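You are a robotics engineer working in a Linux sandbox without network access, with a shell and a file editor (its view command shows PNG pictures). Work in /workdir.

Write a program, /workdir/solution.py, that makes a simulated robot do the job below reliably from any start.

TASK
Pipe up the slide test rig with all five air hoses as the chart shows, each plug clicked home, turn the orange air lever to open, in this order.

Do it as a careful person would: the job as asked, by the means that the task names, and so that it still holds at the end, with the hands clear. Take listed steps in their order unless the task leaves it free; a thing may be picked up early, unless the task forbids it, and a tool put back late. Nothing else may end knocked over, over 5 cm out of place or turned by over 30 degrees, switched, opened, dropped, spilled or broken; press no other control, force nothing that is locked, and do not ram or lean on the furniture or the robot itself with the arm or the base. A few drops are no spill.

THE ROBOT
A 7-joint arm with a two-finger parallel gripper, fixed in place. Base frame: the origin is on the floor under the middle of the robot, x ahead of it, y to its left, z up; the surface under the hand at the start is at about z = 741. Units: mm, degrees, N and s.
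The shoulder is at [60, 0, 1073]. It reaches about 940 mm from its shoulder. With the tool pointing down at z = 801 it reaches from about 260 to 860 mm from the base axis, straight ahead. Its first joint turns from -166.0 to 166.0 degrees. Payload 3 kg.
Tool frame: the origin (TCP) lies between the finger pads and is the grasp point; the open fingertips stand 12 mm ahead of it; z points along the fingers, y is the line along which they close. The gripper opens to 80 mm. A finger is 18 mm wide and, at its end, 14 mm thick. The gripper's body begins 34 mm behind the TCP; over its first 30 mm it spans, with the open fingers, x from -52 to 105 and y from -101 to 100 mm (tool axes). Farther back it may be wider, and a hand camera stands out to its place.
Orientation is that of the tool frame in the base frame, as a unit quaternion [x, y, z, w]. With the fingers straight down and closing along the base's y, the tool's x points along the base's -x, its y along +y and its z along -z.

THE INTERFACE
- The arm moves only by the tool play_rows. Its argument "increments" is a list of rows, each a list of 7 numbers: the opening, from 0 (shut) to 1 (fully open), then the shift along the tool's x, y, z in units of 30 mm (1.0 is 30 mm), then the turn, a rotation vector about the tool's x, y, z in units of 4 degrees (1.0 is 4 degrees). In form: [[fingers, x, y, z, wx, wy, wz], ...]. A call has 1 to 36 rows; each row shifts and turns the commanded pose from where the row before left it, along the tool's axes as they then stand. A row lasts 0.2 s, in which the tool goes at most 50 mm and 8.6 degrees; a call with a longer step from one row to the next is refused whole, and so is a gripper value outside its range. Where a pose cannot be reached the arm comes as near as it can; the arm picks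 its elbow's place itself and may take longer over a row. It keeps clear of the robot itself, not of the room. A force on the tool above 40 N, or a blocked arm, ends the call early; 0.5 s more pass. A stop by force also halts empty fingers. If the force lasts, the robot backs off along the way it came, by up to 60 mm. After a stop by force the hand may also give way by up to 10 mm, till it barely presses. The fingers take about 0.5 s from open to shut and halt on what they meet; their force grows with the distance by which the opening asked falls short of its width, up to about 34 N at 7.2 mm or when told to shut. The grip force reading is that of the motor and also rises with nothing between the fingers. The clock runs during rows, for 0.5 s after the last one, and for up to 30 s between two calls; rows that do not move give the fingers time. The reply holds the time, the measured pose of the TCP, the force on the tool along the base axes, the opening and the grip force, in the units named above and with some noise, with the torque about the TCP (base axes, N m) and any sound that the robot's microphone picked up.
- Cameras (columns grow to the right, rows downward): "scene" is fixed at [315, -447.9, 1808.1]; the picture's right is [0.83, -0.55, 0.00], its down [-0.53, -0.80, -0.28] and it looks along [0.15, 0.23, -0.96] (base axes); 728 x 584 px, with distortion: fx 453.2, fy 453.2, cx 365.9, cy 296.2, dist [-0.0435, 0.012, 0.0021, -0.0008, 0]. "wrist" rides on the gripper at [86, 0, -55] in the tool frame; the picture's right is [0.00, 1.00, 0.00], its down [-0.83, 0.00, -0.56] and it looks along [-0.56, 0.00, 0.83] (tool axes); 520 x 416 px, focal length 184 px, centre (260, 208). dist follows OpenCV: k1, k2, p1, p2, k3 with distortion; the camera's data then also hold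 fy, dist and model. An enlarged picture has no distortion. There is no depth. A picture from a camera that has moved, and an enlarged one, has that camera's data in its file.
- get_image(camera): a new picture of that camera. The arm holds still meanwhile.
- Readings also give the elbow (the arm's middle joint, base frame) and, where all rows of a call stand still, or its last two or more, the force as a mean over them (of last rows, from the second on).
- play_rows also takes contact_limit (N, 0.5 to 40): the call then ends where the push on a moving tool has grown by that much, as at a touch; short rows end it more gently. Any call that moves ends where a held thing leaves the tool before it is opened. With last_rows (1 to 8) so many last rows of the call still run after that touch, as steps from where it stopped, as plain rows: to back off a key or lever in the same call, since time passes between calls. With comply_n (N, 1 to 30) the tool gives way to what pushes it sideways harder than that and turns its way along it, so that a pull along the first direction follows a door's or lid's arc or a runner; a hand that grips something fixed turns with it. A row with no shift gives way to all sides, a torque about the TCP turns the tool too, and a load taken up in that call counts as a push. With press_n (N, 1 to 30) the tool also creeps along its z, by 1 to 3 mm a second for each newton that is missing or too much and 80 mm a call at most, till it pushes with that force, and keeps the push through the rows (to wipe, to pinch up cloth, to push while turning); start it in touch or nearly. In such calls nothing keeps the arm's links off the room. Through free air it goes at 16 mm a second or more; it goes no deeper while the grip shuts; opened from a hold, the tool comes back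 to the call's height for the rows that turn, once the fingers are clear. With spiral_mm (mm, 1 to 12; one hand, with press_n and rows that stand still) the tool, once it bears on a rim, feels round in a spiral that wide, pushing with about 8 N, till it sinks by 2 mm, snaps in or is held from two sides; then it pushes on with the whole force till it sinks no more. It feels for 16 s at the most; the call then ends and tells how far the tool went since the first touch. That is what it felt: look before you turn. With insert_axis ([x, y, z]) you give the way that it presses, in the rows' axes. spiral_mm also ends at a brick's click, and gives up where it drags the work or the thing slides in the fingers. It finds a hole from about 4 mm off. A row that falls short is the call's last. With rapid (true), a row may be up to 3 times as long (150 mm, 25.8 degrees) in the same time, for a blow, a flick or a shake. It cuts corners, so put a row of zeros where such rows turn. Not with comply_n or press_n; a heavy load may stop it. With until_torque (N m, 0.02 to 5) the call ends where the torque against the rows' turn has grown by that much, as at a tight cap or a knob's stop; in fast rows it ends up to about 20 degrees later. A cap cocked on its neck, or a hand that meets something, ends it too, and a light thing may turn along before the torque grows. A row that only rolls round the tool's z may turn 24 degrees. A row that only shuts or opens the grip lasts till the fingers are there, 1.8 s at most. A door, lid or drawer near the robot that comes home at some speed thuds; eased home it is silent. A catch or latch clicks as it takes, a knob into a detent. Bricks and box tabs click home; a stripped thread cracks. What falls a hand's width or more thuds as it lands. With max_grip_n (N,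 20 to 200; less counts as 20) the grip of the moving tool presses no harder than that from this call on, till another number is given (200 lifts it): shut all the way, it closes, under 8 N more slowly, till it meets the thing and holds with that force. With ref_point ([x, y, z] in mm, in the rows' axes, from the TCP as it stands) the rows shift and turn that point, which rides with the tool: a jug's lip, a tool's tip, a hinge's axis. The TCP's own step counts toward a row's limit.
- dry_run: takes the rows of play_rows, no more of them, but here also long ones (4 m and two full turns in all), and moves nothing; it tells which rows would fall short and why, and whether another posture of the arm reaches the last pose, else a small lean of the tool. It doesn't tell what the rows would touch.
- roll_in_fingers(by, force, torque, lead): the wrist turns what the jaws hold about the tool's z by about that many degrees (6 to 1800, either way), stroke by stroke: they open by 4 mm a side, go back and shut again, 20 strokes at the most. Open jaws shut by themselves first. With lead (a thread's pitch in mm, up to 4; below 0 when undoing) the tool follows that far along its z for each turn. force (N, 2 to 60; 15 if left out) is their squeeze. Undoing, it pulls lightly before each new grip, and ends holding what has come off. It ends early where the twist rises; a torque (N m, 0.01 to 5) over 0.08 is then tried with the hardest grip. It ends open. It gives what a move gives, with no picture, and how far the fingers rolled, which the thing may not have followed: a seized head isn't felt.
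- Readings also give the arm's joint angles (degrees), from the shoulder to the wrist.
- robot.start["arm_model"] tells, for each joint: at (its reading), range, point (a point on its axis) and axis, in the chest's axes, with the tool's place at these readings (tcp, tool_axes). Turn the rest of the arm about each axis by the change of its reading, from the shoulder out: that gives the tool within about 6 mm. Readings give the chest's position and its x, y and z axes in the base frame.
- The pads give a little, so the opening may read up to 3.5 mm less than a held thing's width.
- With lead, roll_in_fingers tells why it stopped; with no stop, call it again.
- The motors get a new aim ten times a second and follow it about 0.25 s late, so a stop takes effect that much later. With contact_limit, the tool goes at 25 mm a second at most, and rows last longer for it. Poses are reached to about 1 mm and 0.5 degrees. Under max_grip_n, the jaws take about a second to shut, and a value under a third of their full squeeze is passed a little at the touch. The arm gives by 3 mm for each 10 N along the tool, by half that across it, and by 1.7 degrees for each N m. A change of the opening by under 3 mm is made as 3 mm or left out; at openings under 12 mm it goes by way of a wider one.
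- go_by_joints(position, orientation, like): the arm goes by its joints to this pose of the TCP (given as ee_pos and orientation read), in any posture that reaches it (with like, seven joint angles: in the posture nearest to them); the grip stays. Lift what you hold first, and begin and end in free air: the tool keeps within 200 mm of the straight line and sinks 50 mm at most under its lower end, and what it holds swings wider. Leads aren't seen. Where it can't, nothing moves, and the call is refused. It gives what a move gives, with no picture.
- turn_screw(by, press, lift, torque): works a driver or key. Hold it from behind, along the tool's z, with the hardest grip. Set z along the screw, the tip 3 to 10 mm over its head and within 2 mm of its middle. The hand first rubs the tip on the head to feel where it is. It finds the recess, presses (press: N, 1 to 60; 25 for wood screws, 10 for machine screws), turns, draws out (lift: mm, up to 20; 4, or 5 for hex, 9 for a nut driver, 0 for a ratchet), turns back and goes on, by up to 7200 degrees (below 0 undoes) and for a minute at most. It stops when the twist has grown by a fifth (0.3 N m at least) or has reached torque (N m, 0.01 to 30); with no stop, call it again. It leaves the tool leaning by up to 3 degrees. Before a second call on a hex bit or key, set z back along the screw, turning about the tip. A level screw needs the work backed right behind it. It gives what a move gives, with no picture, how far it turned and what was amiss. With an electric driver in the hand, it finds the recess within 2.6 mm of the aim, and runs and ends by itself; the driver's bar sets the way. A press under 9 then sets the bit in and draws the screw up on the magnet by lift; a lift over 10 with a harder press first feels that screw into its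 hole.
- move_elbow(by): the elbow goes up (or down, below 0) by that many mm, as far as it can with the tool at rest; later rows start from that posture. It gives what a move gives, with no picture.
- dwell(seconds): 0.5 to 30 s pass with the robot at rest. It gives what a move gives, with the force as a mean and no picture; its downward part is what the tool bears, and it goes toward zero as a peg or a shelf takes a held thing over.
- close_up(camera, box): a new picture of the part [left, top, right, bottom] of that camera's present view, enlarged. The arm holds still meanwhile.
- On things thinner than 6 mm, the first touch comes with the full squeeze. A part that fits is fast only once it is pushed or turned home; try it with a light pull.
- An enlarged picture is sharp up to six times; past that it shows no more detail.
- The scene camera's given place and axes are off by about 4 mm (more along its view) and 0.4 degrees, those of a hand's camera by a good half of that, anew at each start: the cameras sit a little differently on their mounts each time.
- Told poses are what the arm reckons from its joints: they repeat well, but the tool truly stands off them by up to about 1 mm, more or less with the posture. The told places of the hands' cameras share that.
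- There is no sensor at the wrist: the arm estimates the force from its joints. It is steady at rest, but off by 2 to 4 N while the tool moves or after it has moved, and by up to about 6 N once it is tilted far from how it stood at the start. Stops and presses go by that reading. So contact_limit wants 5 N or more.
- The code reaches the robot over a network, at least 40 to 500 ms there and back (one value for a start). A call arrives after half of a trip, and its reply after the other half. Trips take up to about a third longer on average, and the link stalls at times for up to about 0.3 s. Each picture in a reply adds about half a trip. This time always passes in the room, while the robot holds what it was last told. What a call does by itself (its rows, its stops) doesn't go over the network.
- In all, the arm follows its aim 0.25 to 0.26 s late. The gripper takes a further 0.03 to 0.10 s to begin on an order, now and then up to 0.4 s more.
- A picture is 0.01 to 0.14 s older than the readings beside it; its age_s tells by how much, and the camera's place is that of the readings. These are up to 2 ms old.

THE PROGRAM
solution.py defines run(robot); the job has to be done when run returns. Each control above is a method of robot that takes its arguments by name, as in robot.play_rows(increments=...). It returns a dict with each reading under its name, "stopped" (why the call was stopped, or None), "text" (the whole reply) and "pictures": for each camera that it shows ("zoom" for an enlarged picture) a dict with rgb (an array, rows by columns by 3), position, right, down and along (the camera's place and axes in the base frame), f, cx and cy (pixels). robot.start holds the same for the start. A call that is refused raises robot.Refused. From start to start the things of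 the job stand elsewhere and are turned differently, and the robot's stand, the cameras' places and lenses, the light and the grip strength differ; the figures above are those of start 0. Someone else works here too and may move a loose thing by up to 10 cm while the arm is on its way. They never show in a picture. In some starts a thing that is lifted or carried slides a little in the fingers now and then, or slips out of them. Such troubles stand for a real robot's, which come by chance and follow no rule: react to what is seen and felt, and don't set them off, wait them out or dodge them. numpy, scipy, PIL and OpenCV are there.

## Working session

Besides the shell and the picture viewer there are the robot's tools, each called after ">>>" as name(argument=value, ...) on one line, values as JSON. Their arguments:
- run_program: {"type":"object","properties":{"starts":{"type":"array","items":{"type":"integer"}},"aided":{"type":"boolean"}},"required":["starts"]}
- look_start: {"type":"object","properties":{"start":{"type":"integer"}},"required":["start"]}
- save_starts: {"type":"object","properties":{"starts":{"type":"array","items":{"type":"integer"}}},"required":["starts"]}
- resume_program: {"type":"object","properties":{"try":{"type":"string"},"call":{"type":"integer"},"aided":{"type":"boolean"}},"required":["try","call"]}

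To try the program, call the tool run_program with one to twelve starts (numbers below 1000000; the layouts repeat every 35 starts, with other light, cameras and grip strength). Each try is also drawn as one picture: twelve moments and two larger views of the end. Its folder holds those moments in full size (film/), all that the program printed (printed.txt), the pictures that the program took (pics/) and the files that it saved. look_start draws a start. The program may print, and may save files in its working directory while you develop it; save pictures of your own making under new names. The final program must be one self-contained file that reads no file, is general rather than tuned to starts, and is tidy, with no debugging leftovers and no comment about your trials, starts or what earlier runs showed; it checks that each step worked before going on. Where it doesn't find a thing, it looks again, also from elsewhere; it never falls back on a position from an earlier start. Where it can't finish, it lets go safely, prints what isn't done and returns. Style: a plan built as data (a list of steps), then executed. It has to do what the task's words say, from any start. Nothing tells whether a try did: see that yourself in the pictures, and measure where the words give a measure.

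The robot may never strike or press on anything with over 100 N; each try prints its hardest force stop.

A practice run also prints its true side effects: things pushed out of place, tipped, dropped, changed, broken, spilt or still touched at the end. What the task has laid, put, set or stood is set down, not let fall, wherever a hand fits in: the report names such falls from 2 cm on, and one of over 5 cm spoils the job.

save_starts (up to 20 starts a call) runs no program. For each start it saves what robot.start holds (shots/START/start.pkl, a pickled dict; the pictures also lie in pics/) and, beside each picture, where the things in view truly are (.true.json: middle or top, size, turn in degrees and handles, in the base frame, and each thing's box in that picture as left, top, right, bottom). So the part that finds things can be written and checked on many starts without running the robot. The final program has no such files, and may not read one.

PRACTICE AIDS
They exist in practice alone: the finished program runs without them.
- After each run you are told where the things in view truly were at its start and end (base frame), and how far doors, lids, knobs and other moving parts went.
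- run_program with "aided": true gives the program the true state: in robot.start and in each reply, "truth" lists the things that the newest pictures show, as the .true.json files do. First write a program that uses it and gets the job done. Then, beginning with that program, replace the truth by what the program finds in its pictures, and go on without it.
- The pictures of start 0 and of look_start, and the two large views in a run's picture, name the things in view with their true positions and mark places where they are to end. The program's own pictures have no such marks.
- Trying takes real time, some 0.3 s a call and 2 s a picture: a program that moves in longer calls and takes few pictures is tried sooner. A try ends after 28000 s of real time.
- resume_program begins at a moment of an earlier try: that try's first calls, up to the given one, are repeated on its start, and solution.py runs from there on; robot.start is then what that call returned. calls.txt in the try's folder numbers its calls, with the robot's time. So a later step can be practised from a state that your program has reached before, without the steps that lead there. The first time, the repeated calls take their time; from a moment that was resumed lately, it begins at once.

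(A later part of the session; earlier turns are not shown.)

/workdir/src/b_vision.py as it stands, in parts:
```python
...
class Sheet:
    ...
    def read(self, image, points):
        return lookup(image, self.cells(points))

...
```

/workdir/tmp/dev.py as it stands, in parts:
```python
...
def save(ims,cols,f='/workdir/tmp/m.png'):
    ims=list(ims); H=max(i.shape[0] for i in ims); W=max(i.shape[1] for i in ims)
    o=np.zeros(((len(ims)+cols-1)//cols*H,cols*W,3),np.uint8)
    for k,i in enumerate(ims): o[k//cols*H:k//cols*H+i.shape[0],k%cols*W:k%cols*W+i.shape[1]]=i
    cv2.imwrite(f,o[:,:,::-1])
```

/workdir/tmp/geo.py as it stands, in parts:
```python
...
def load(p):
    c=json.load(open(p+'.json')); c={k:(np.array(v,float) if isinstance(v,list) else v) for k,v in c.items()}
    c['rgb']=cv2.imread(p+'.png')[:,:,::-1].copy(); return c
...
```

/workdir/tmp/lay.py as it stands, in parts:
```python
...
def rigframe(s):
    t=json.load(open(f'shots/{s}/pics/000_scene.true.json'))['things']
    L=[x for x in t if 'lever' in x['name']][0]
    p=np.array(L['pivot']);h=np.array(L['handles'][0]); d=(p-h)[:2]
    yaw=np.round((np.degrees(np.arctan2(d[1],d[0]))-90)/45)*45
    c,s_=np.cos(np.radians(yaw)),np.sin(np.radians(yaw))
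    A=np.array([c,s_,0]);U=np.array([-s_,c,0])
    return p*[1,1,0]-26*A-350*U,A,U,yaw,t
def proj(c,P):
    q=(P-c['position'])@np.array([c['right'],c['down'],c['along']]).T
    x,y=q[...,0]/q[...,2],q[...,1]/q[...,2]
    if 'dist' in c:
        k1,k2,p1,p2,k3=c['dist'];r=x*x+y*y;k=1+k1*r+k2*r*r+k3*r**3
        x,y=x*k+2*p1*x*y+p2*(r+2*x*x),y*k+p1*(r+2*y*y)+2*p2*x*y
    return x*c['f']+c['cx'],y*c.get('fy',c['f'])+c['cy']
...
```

View /workdir/runs/015_start11/surveys.png

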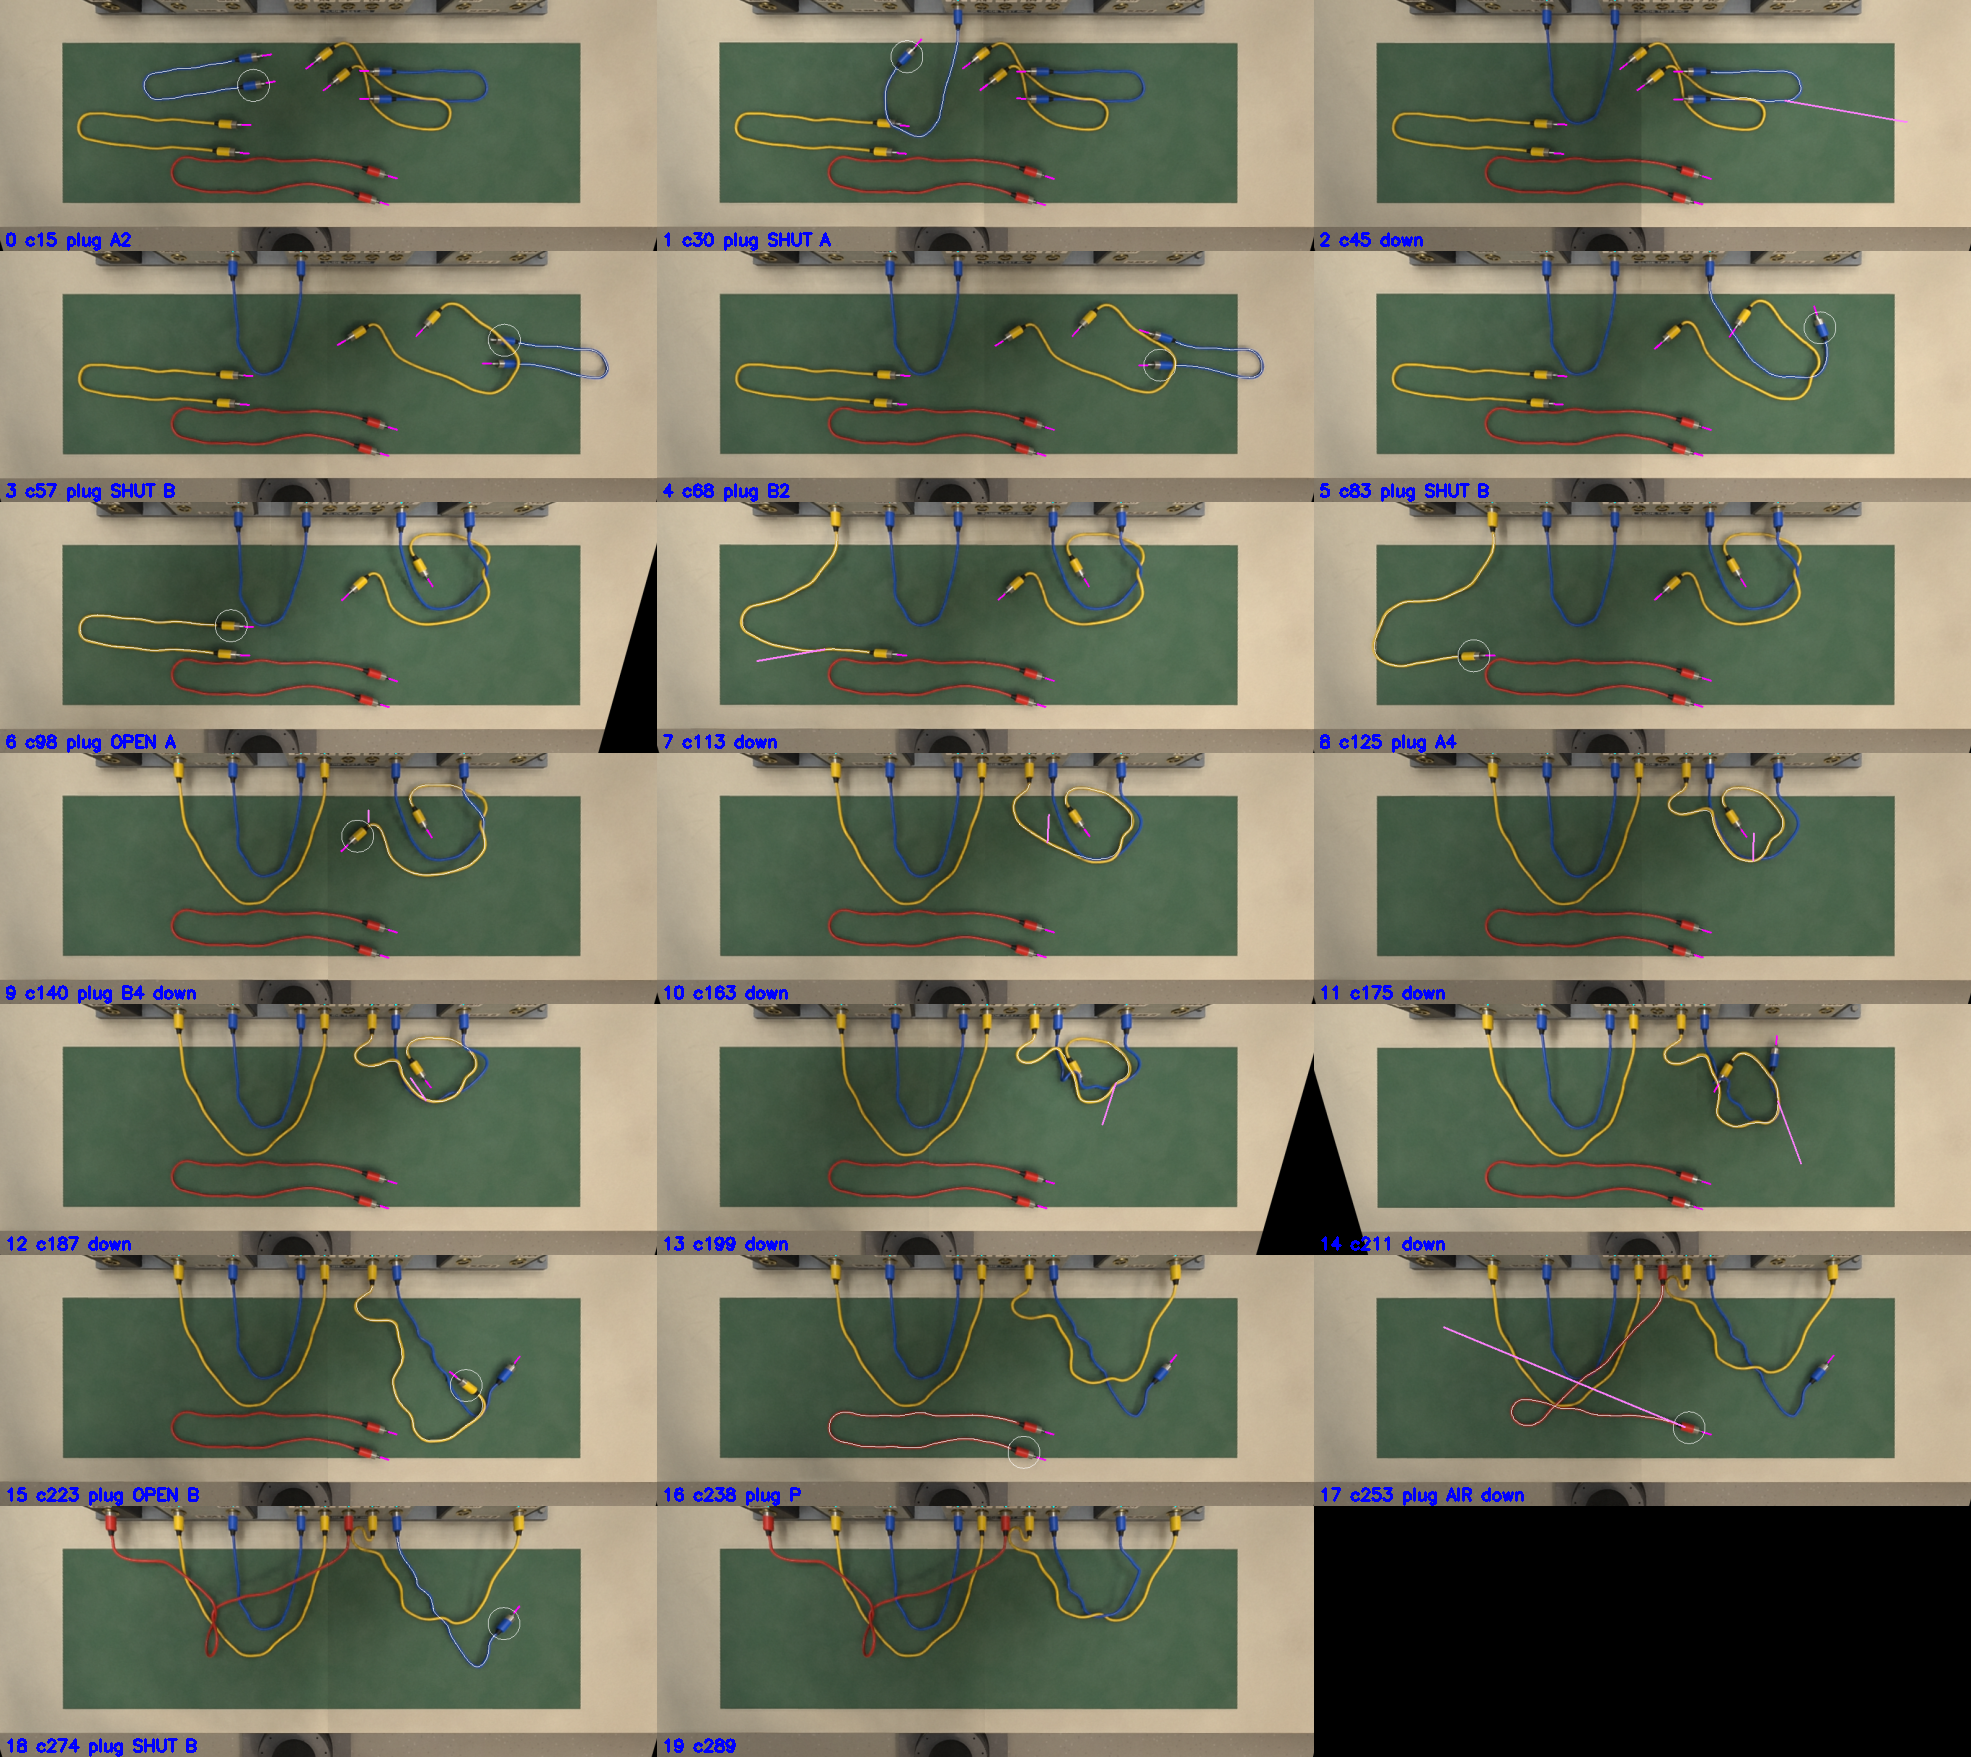

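```bash
cd /workdir; ls tmp pics | head -80; ls runs/002_start1 runs/002_start1/pics | head -40
```

```text
pics:

tmp:
a.py
collect.py
dev.py
geo.py
kin.py
lay.py
lib0.py
lib1.py
m.png
m2.png
mk.sh
mont.py
sheet.py
sheet0.png
sheet1.png
sheet2.png
sheet3.png
sheet4.png
sheet5.png
t1.py
t2.py
t3.py
t4.py
t5.py
t6.py
runs/002_start1:
pics

runs/002_start1/pics:
000_scene.json
000_scene.png
000_wrist.json
000_wrist.png
```

```bash
cd /workdir; for r in runs/004_start6 runs/005_start6; do echo $r; ls $r/pics | grep png | tr '\n' ' '; echo; head -20 $r/calls.txt | cut -c1-150; done
```

```text
runs/004_start6
000_scene.png 000_wrist.png 002_zoom.png 005_wrist.png 006_zoom.png 008_wrist.png 009_zoom.png 012_wrist.png 013_zoom.png 015_wrist.png 016_zoom.png 019_zoom.png 021_zoom.png 025_zoom.png 027_zoom.png 
1 2.8 s play_rows
2 3.1 s close_up
3 5.5 s play_rows
4 5.8 s get_image
5 6.3 s close_up
6 8.0 s play_rows
7 8.3 s get_image
8 8.8 s close_up
9 10.7 s play_rows
10 11.0 s get_image
11 11.5 s close_up
12 13.3 s play_rows
13 13.7 s get_image
14 14.2 s close_up
15 17.0 s play_rows
16 17.4 s close_up
17 18.8 s play_rows
18 19.2 s close_up
19 22.0 s play_rows
20 26.2 s play_rows
runs/005_start6
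000_scene.png 000_wrist.png 006_zoom.png 008_zoom.png 010_zoom.png 013_zoom.png 015_zoom.png 019_zoom.png 020_wrist.png 022_zoom.png 025_zoom.png 026_zoom.png 
1 2.8 s play_rows
2 3.8 s play_rows
3 4.8 s play_rows
4 8.1 s play_rows
5 8.4 s close_up
6 9.8 s play_rows
7 10.1 s close_up
8 11.6 s play_rows
9 12.0 s close_up
10 13.3 s play_rows
11 13.7 s close_up
12 14.8 s play_rows
13 15.2 s close_up
14 18.6 s play_rows
15 19.7 s play_rows
16 20.0 s close_up
17 20.6 s get_image
18 21.9 s play_rows
19 22.2 s close_up
20 25.1 s play_rows
```

```bash
cd /workdir; python3 -c "
import cv2,numpy as np
a=[cv2.imread('runs/004_start6/pics/%s.png'%n) for n in ('002_zoom','006_zoom')]
print([x.shape for x in a])
a=[cv2.resize(x,(900,int(900*x.shape[0]/x.shape[1]))) for x in a]
h=max(x.shape[0] for x in a)
cv2.imwrite('tmp/m.png',np.hstack([np.pad(x,((0,h-x.shape[0]),(0,0),(0,0))) for x in a]))"
```

```text
[(581, 728, 3), (416, 520, 3)]
```

View /workdir/tmp/m.png

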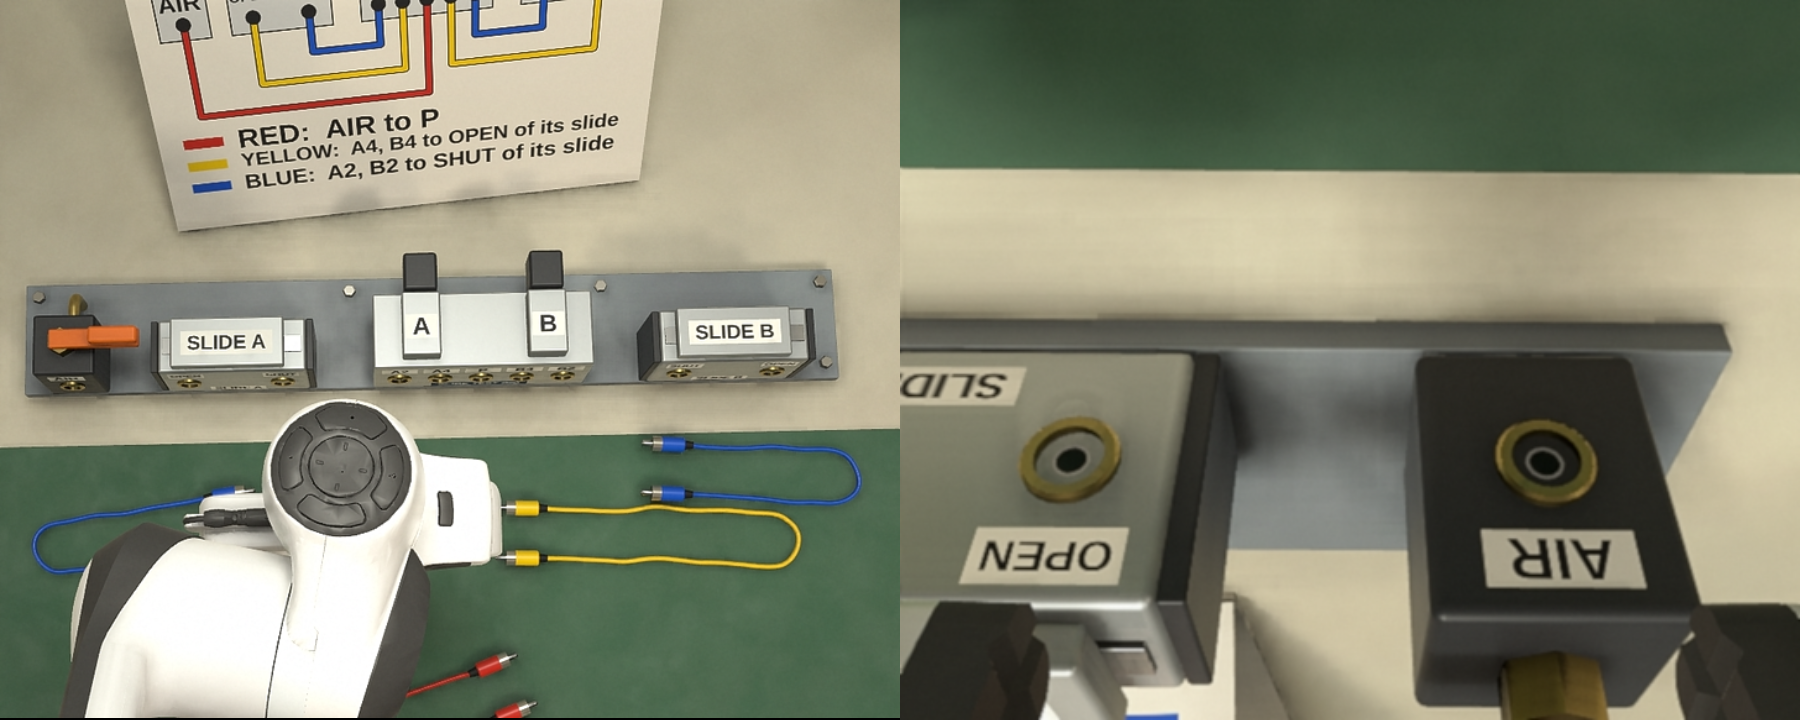

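```bash
cd /workdir; cat tmp/dev.py; cat tmp/lay.py
```

```text
import pickle,json,sys,glob,time
import numpy as np,cv2
np.set_printoptions(precision=1,suppress=True,linewidth=200)
def build(parts=None):
    return ''.join(open(f).read() for f in sorted(glob.glob('/workdir/src/[a-y]_*.py')))
exec(compile(build(),'sol','exec'),globals())
def true_frame(s):
    t=json.load(open(f'/workdir/shots/{s%35}/pics/000_scene.true.json'))['things']
    L=[x for x in t if 'lever' in x['name']][0]
    p=np.array(L['pivot']);h=np.array(L['handles'][0]); d=(p-h)[:2]
    yaw=np.round((np.degrees(np.arctan2(d[1],d[0]))-90)/45)*45
    return Frame(p[0],p[1],yaw).moved(-26,-350,0)
def tplugs(truth,F):
    return [(x['name'].split()[0],np.r_[F.from_base(x['centre']),wrap(x['yaw']+90-F.yaw),x['tilt']]) for x in truth if 'plug' in x['name']]
def save(ims,cols,f='/workdir/tmp/m.png'):
    ims=list(ims); H=max(i.shape[0] for i in ims); W=max(i.shape[1] for i in ims)
    o=np.zeros(((len(ims)+cols-1)//cols*H,cols*W,3),np.uint8)
    for k,i in enumerate(ims): o[k//cols*H:k//cols*H+i.shape[0],k%cols*W:k%cols*W+i.shape[1]]=i
    cv2.imwrite(f,o[:,:,::-1])
import pickle,json,numpy as np,cv2
def rigframe(s):
    t=json.load(open(f'shots/{s}/pics/000_scene.true.json'))['things']
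    L=[x for x in t if 'lever' in x['name']][0]
    p=np.array(L['pivot']);h=np.array(L['handles'][0]); d=(p-h)[:2]
    yaw=np.round((np.degrees(np.arctan2(d[1],d[0]))-90)/45)*45
    c,s_=np.cos(np.radians(yaw)),np.sin(np.radians(yaw))
    A=np.array([c,s_,0]);U=np.array([-s_,c,0])
    return p*[1,1,0]-26*A-350*U,A,U,yaw,t
def proj(c,P):
    q=(P-c['position'])@np.array([c['right'],c['down'],c['along']]).T
    x,y=q[...,0]/q[...,2],q[...,1]/q[...,2]
    if 'dist' in c:
        k1,k2,p1,p2,k3=c['dist'];r=x*x+y*y;k=1+k1*r+k2*r*r+k3*r**3
        x,y=x*k+2*p1*x*y+p2*(r+2*x*x),y*k+p1*(r+2*y*y)+2*p2*x*y
    return x*c['f']+c['cx'],y*c.get('fy',c['f'])+c['cy']
if __name__=='__main__':
  ims=[]
  for s in range(35):
    O,A,U,yaw,t=rigframe(s)
    d=pickle.load(open(f'shots/{s}/start.pkl','rb'));c=d['pictures']['scene']
    uu,aa=np.meshgrid(np.arange(480,-480,-2.),np.arange(40,-400,-2.))
    P=O+aa[...,None]*A+uu[...,None]*U+[0,0,744]
    x,y=proj(c,P)
    im=cv2.remap(c['rgb'],x.astype('f4'),y.astype('f4'),cv2.INTER_LINEAR)
    cv2.putText(im,str(s),(5,25),0,0.8,(255,0,0),2); ims.append(im)
    print(s,yaw,'base at a,u',int(-O@A),int(-O@U),[(x['name'][0],int((x['centre']-O)@A),int((x['centre']-O)@U),int((x['yaw']+90-yaw+180)%360-180)) for x in t if 'plug' in x['name']])
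  ims.append(ims[0]*0)
  cv2.imwrite('tmp/m.png',np.vstack([np.hstack(ims[4*k:4*k+4]) for k in range(9)])[:,:,::-1])
```

```bash
cd /workdir; cat > tmp/lay2.py <<'E'
exec(open('tmp/lay.py').read().split("if __name__")[0])
ims=[]
def px(P): return np.round(np.c_[(480-P[:,1])/2.5,(20-P[:,0])/2.5]*8).astype(np.int32)
t=np.linspace(0,np.pi,30)
def loop(u1,u2,D): 
    return np.c_[-36-(D-36)*np.sin(t)**0.8,(u1+u2)/2+(u1-u2)/2*np.cos(t)]
for s in range(35):
    O,A,U,yaw,tt=rigframe(s)
    d=pickle.load(open(f'shots/{s}/start.pkl','rb'));c=d['pictures']['scene']
    uu,aa=np.meshgrid(np.arange(480,-480,-2.5),np.arange(20,-380,-2.5))
    P=O+aa[...,None]*A+uu[...,None]*U+[0,0,744]
    x,y=proj(c,P)
    im=cv2.remap(c['rgb'],x.astype('f4'),y.astype('f4'),cv2.INTER_LINEAR)
    for x in tt:
        if 'plug' in x['name']:
            p=np.array([(x['centre']-O)@A,(x['centre']-O)@U]); h=np.radians(x['yaw']+90-yaw); v=np.array([np.cos(h),np.sin(h)])
            col={'r':(255,0,0),'y':(255,220,0),'b':(0,80,255)}[x['name'][0]]
            cv2.polylines(im,[px(np.array([p-20*v,p+20*v]))],False,col,3,cv2.LINE_AA,3)
            cv2.polylines(im,[px(np.array([p+14*v,p+22*v]))],False,(255,255,255),2,cv2.LINE_AA,3)
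    for L in (loop(35,250,240),loop(-35,-250,240)):
        for q in px(L): cv2.circle(im,tuple(int(v) for v in q//8),1,(0,0,0),-1)
    cv2.putText(im,f'{s} {int(-O@A)},{int(-O@U)}',(230,150),0,0.5,(255,0,255),2); ims.append(im)
cv2.imwrite('tmp/m.png',np.vstack([np.hstack(ims[5*k:5*k+5]) for k in range(7)])[:,:,::-1])
E
python3 tmp/lay2.py
```

```text
(no output)
```

View /workdir/tmp/m.png

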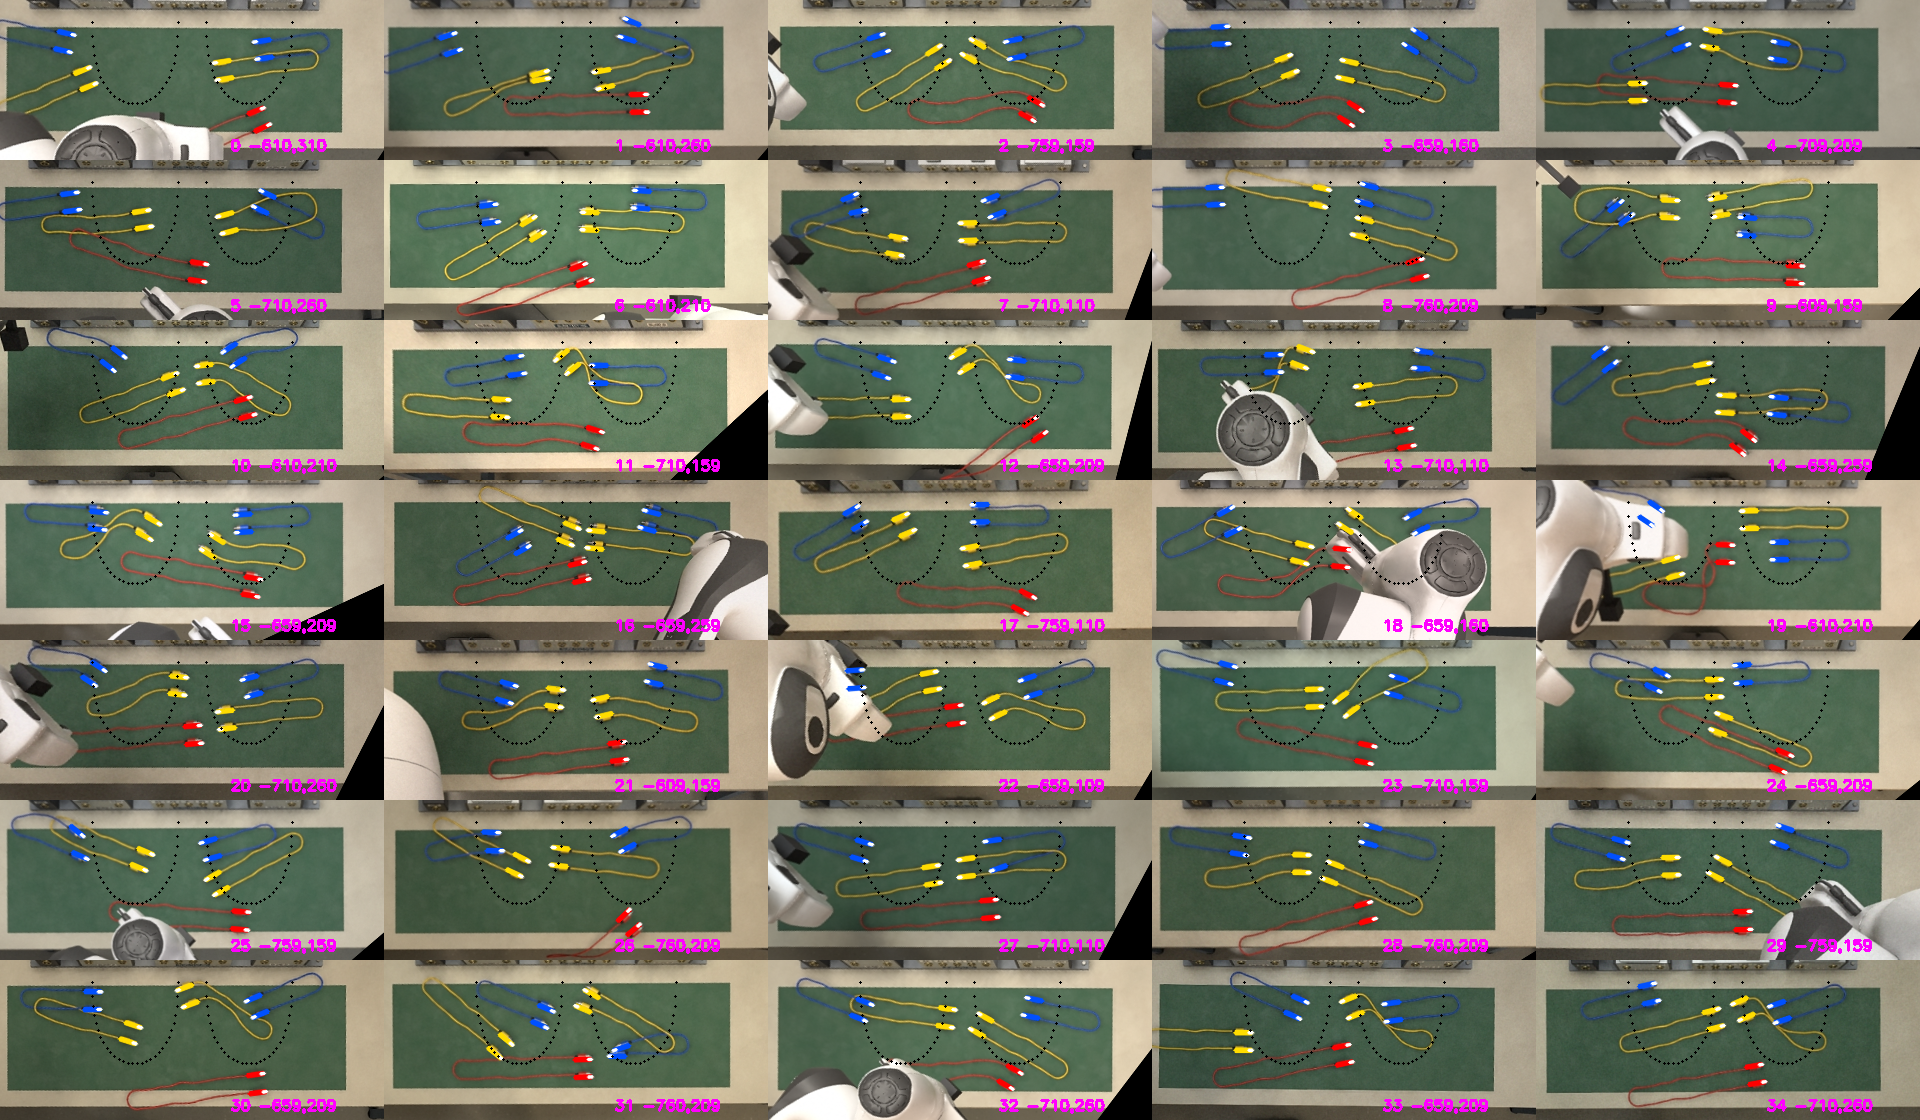

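```bash
cd /workdir; ls runs/015_start6/pics | grep png | sed -n 42,52p | tr '\n' ' '; ls runs/015_start6/film; sed -n 147,166p runs/015_start6/calls.txt | tr '\n' ';'
```

```text
165_zoom.png 175_zoom.png 176_zoom.png 179_zoom.png 185_zoom.png 192_zoom.png 193_zoom.png 195_zoom.png 196_zoom.png 199_zoom.png 201_zoom.png 00_0s.png
01_31s.png
02_52s.png
03_76s.png
04_93s.png
05_119s.png
06_143s.png
07_183s.png
08_215s.png
09_270s.png
10_322s.png
11_395s.png
147 256.8 s play_rows;148 257.2 s close_up;149 257.9 s dry_run;150 260.1 s play_rows;151 261.5 s play_rows;152 262.8 s play_rows;153 266.2 s play_rows;154 266.5 s close_up;155 268.2 s play_rows;156 270.5 s play_rows;157 272.6 s play_rows;158 274.5 s play_rows;159 277.4 s play_rows;160 277.8 s close_up;161 278.4 s close_up;162 281.6 s play_rows;163 281.9 s close_up;164 282.4 s close_up;165 286.5 s play_rows;166 286.9 s close_up;
```

```bash
cd /workdir; python3 -c "
exec(open('tmp/dev.py').read())
R='runs/015_start6/'
ims=[cv2.imread(R+'pics/%s_zoom.png'%n)[:,:,::-1] for n in ('179','185','192','193')]+[cv2.imread(R+'film/09_270s.png')[:,:,::-1]]
print([i.shape for i in ims])
ims[-1]=cv2.resize(ims[-1],(520,416))
save(ims,3)"
```

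```text
[(416, 520, 3), (416, 520, 3), (416, 520, 3), (416, 520, 3), (400, 640, 3)]
```

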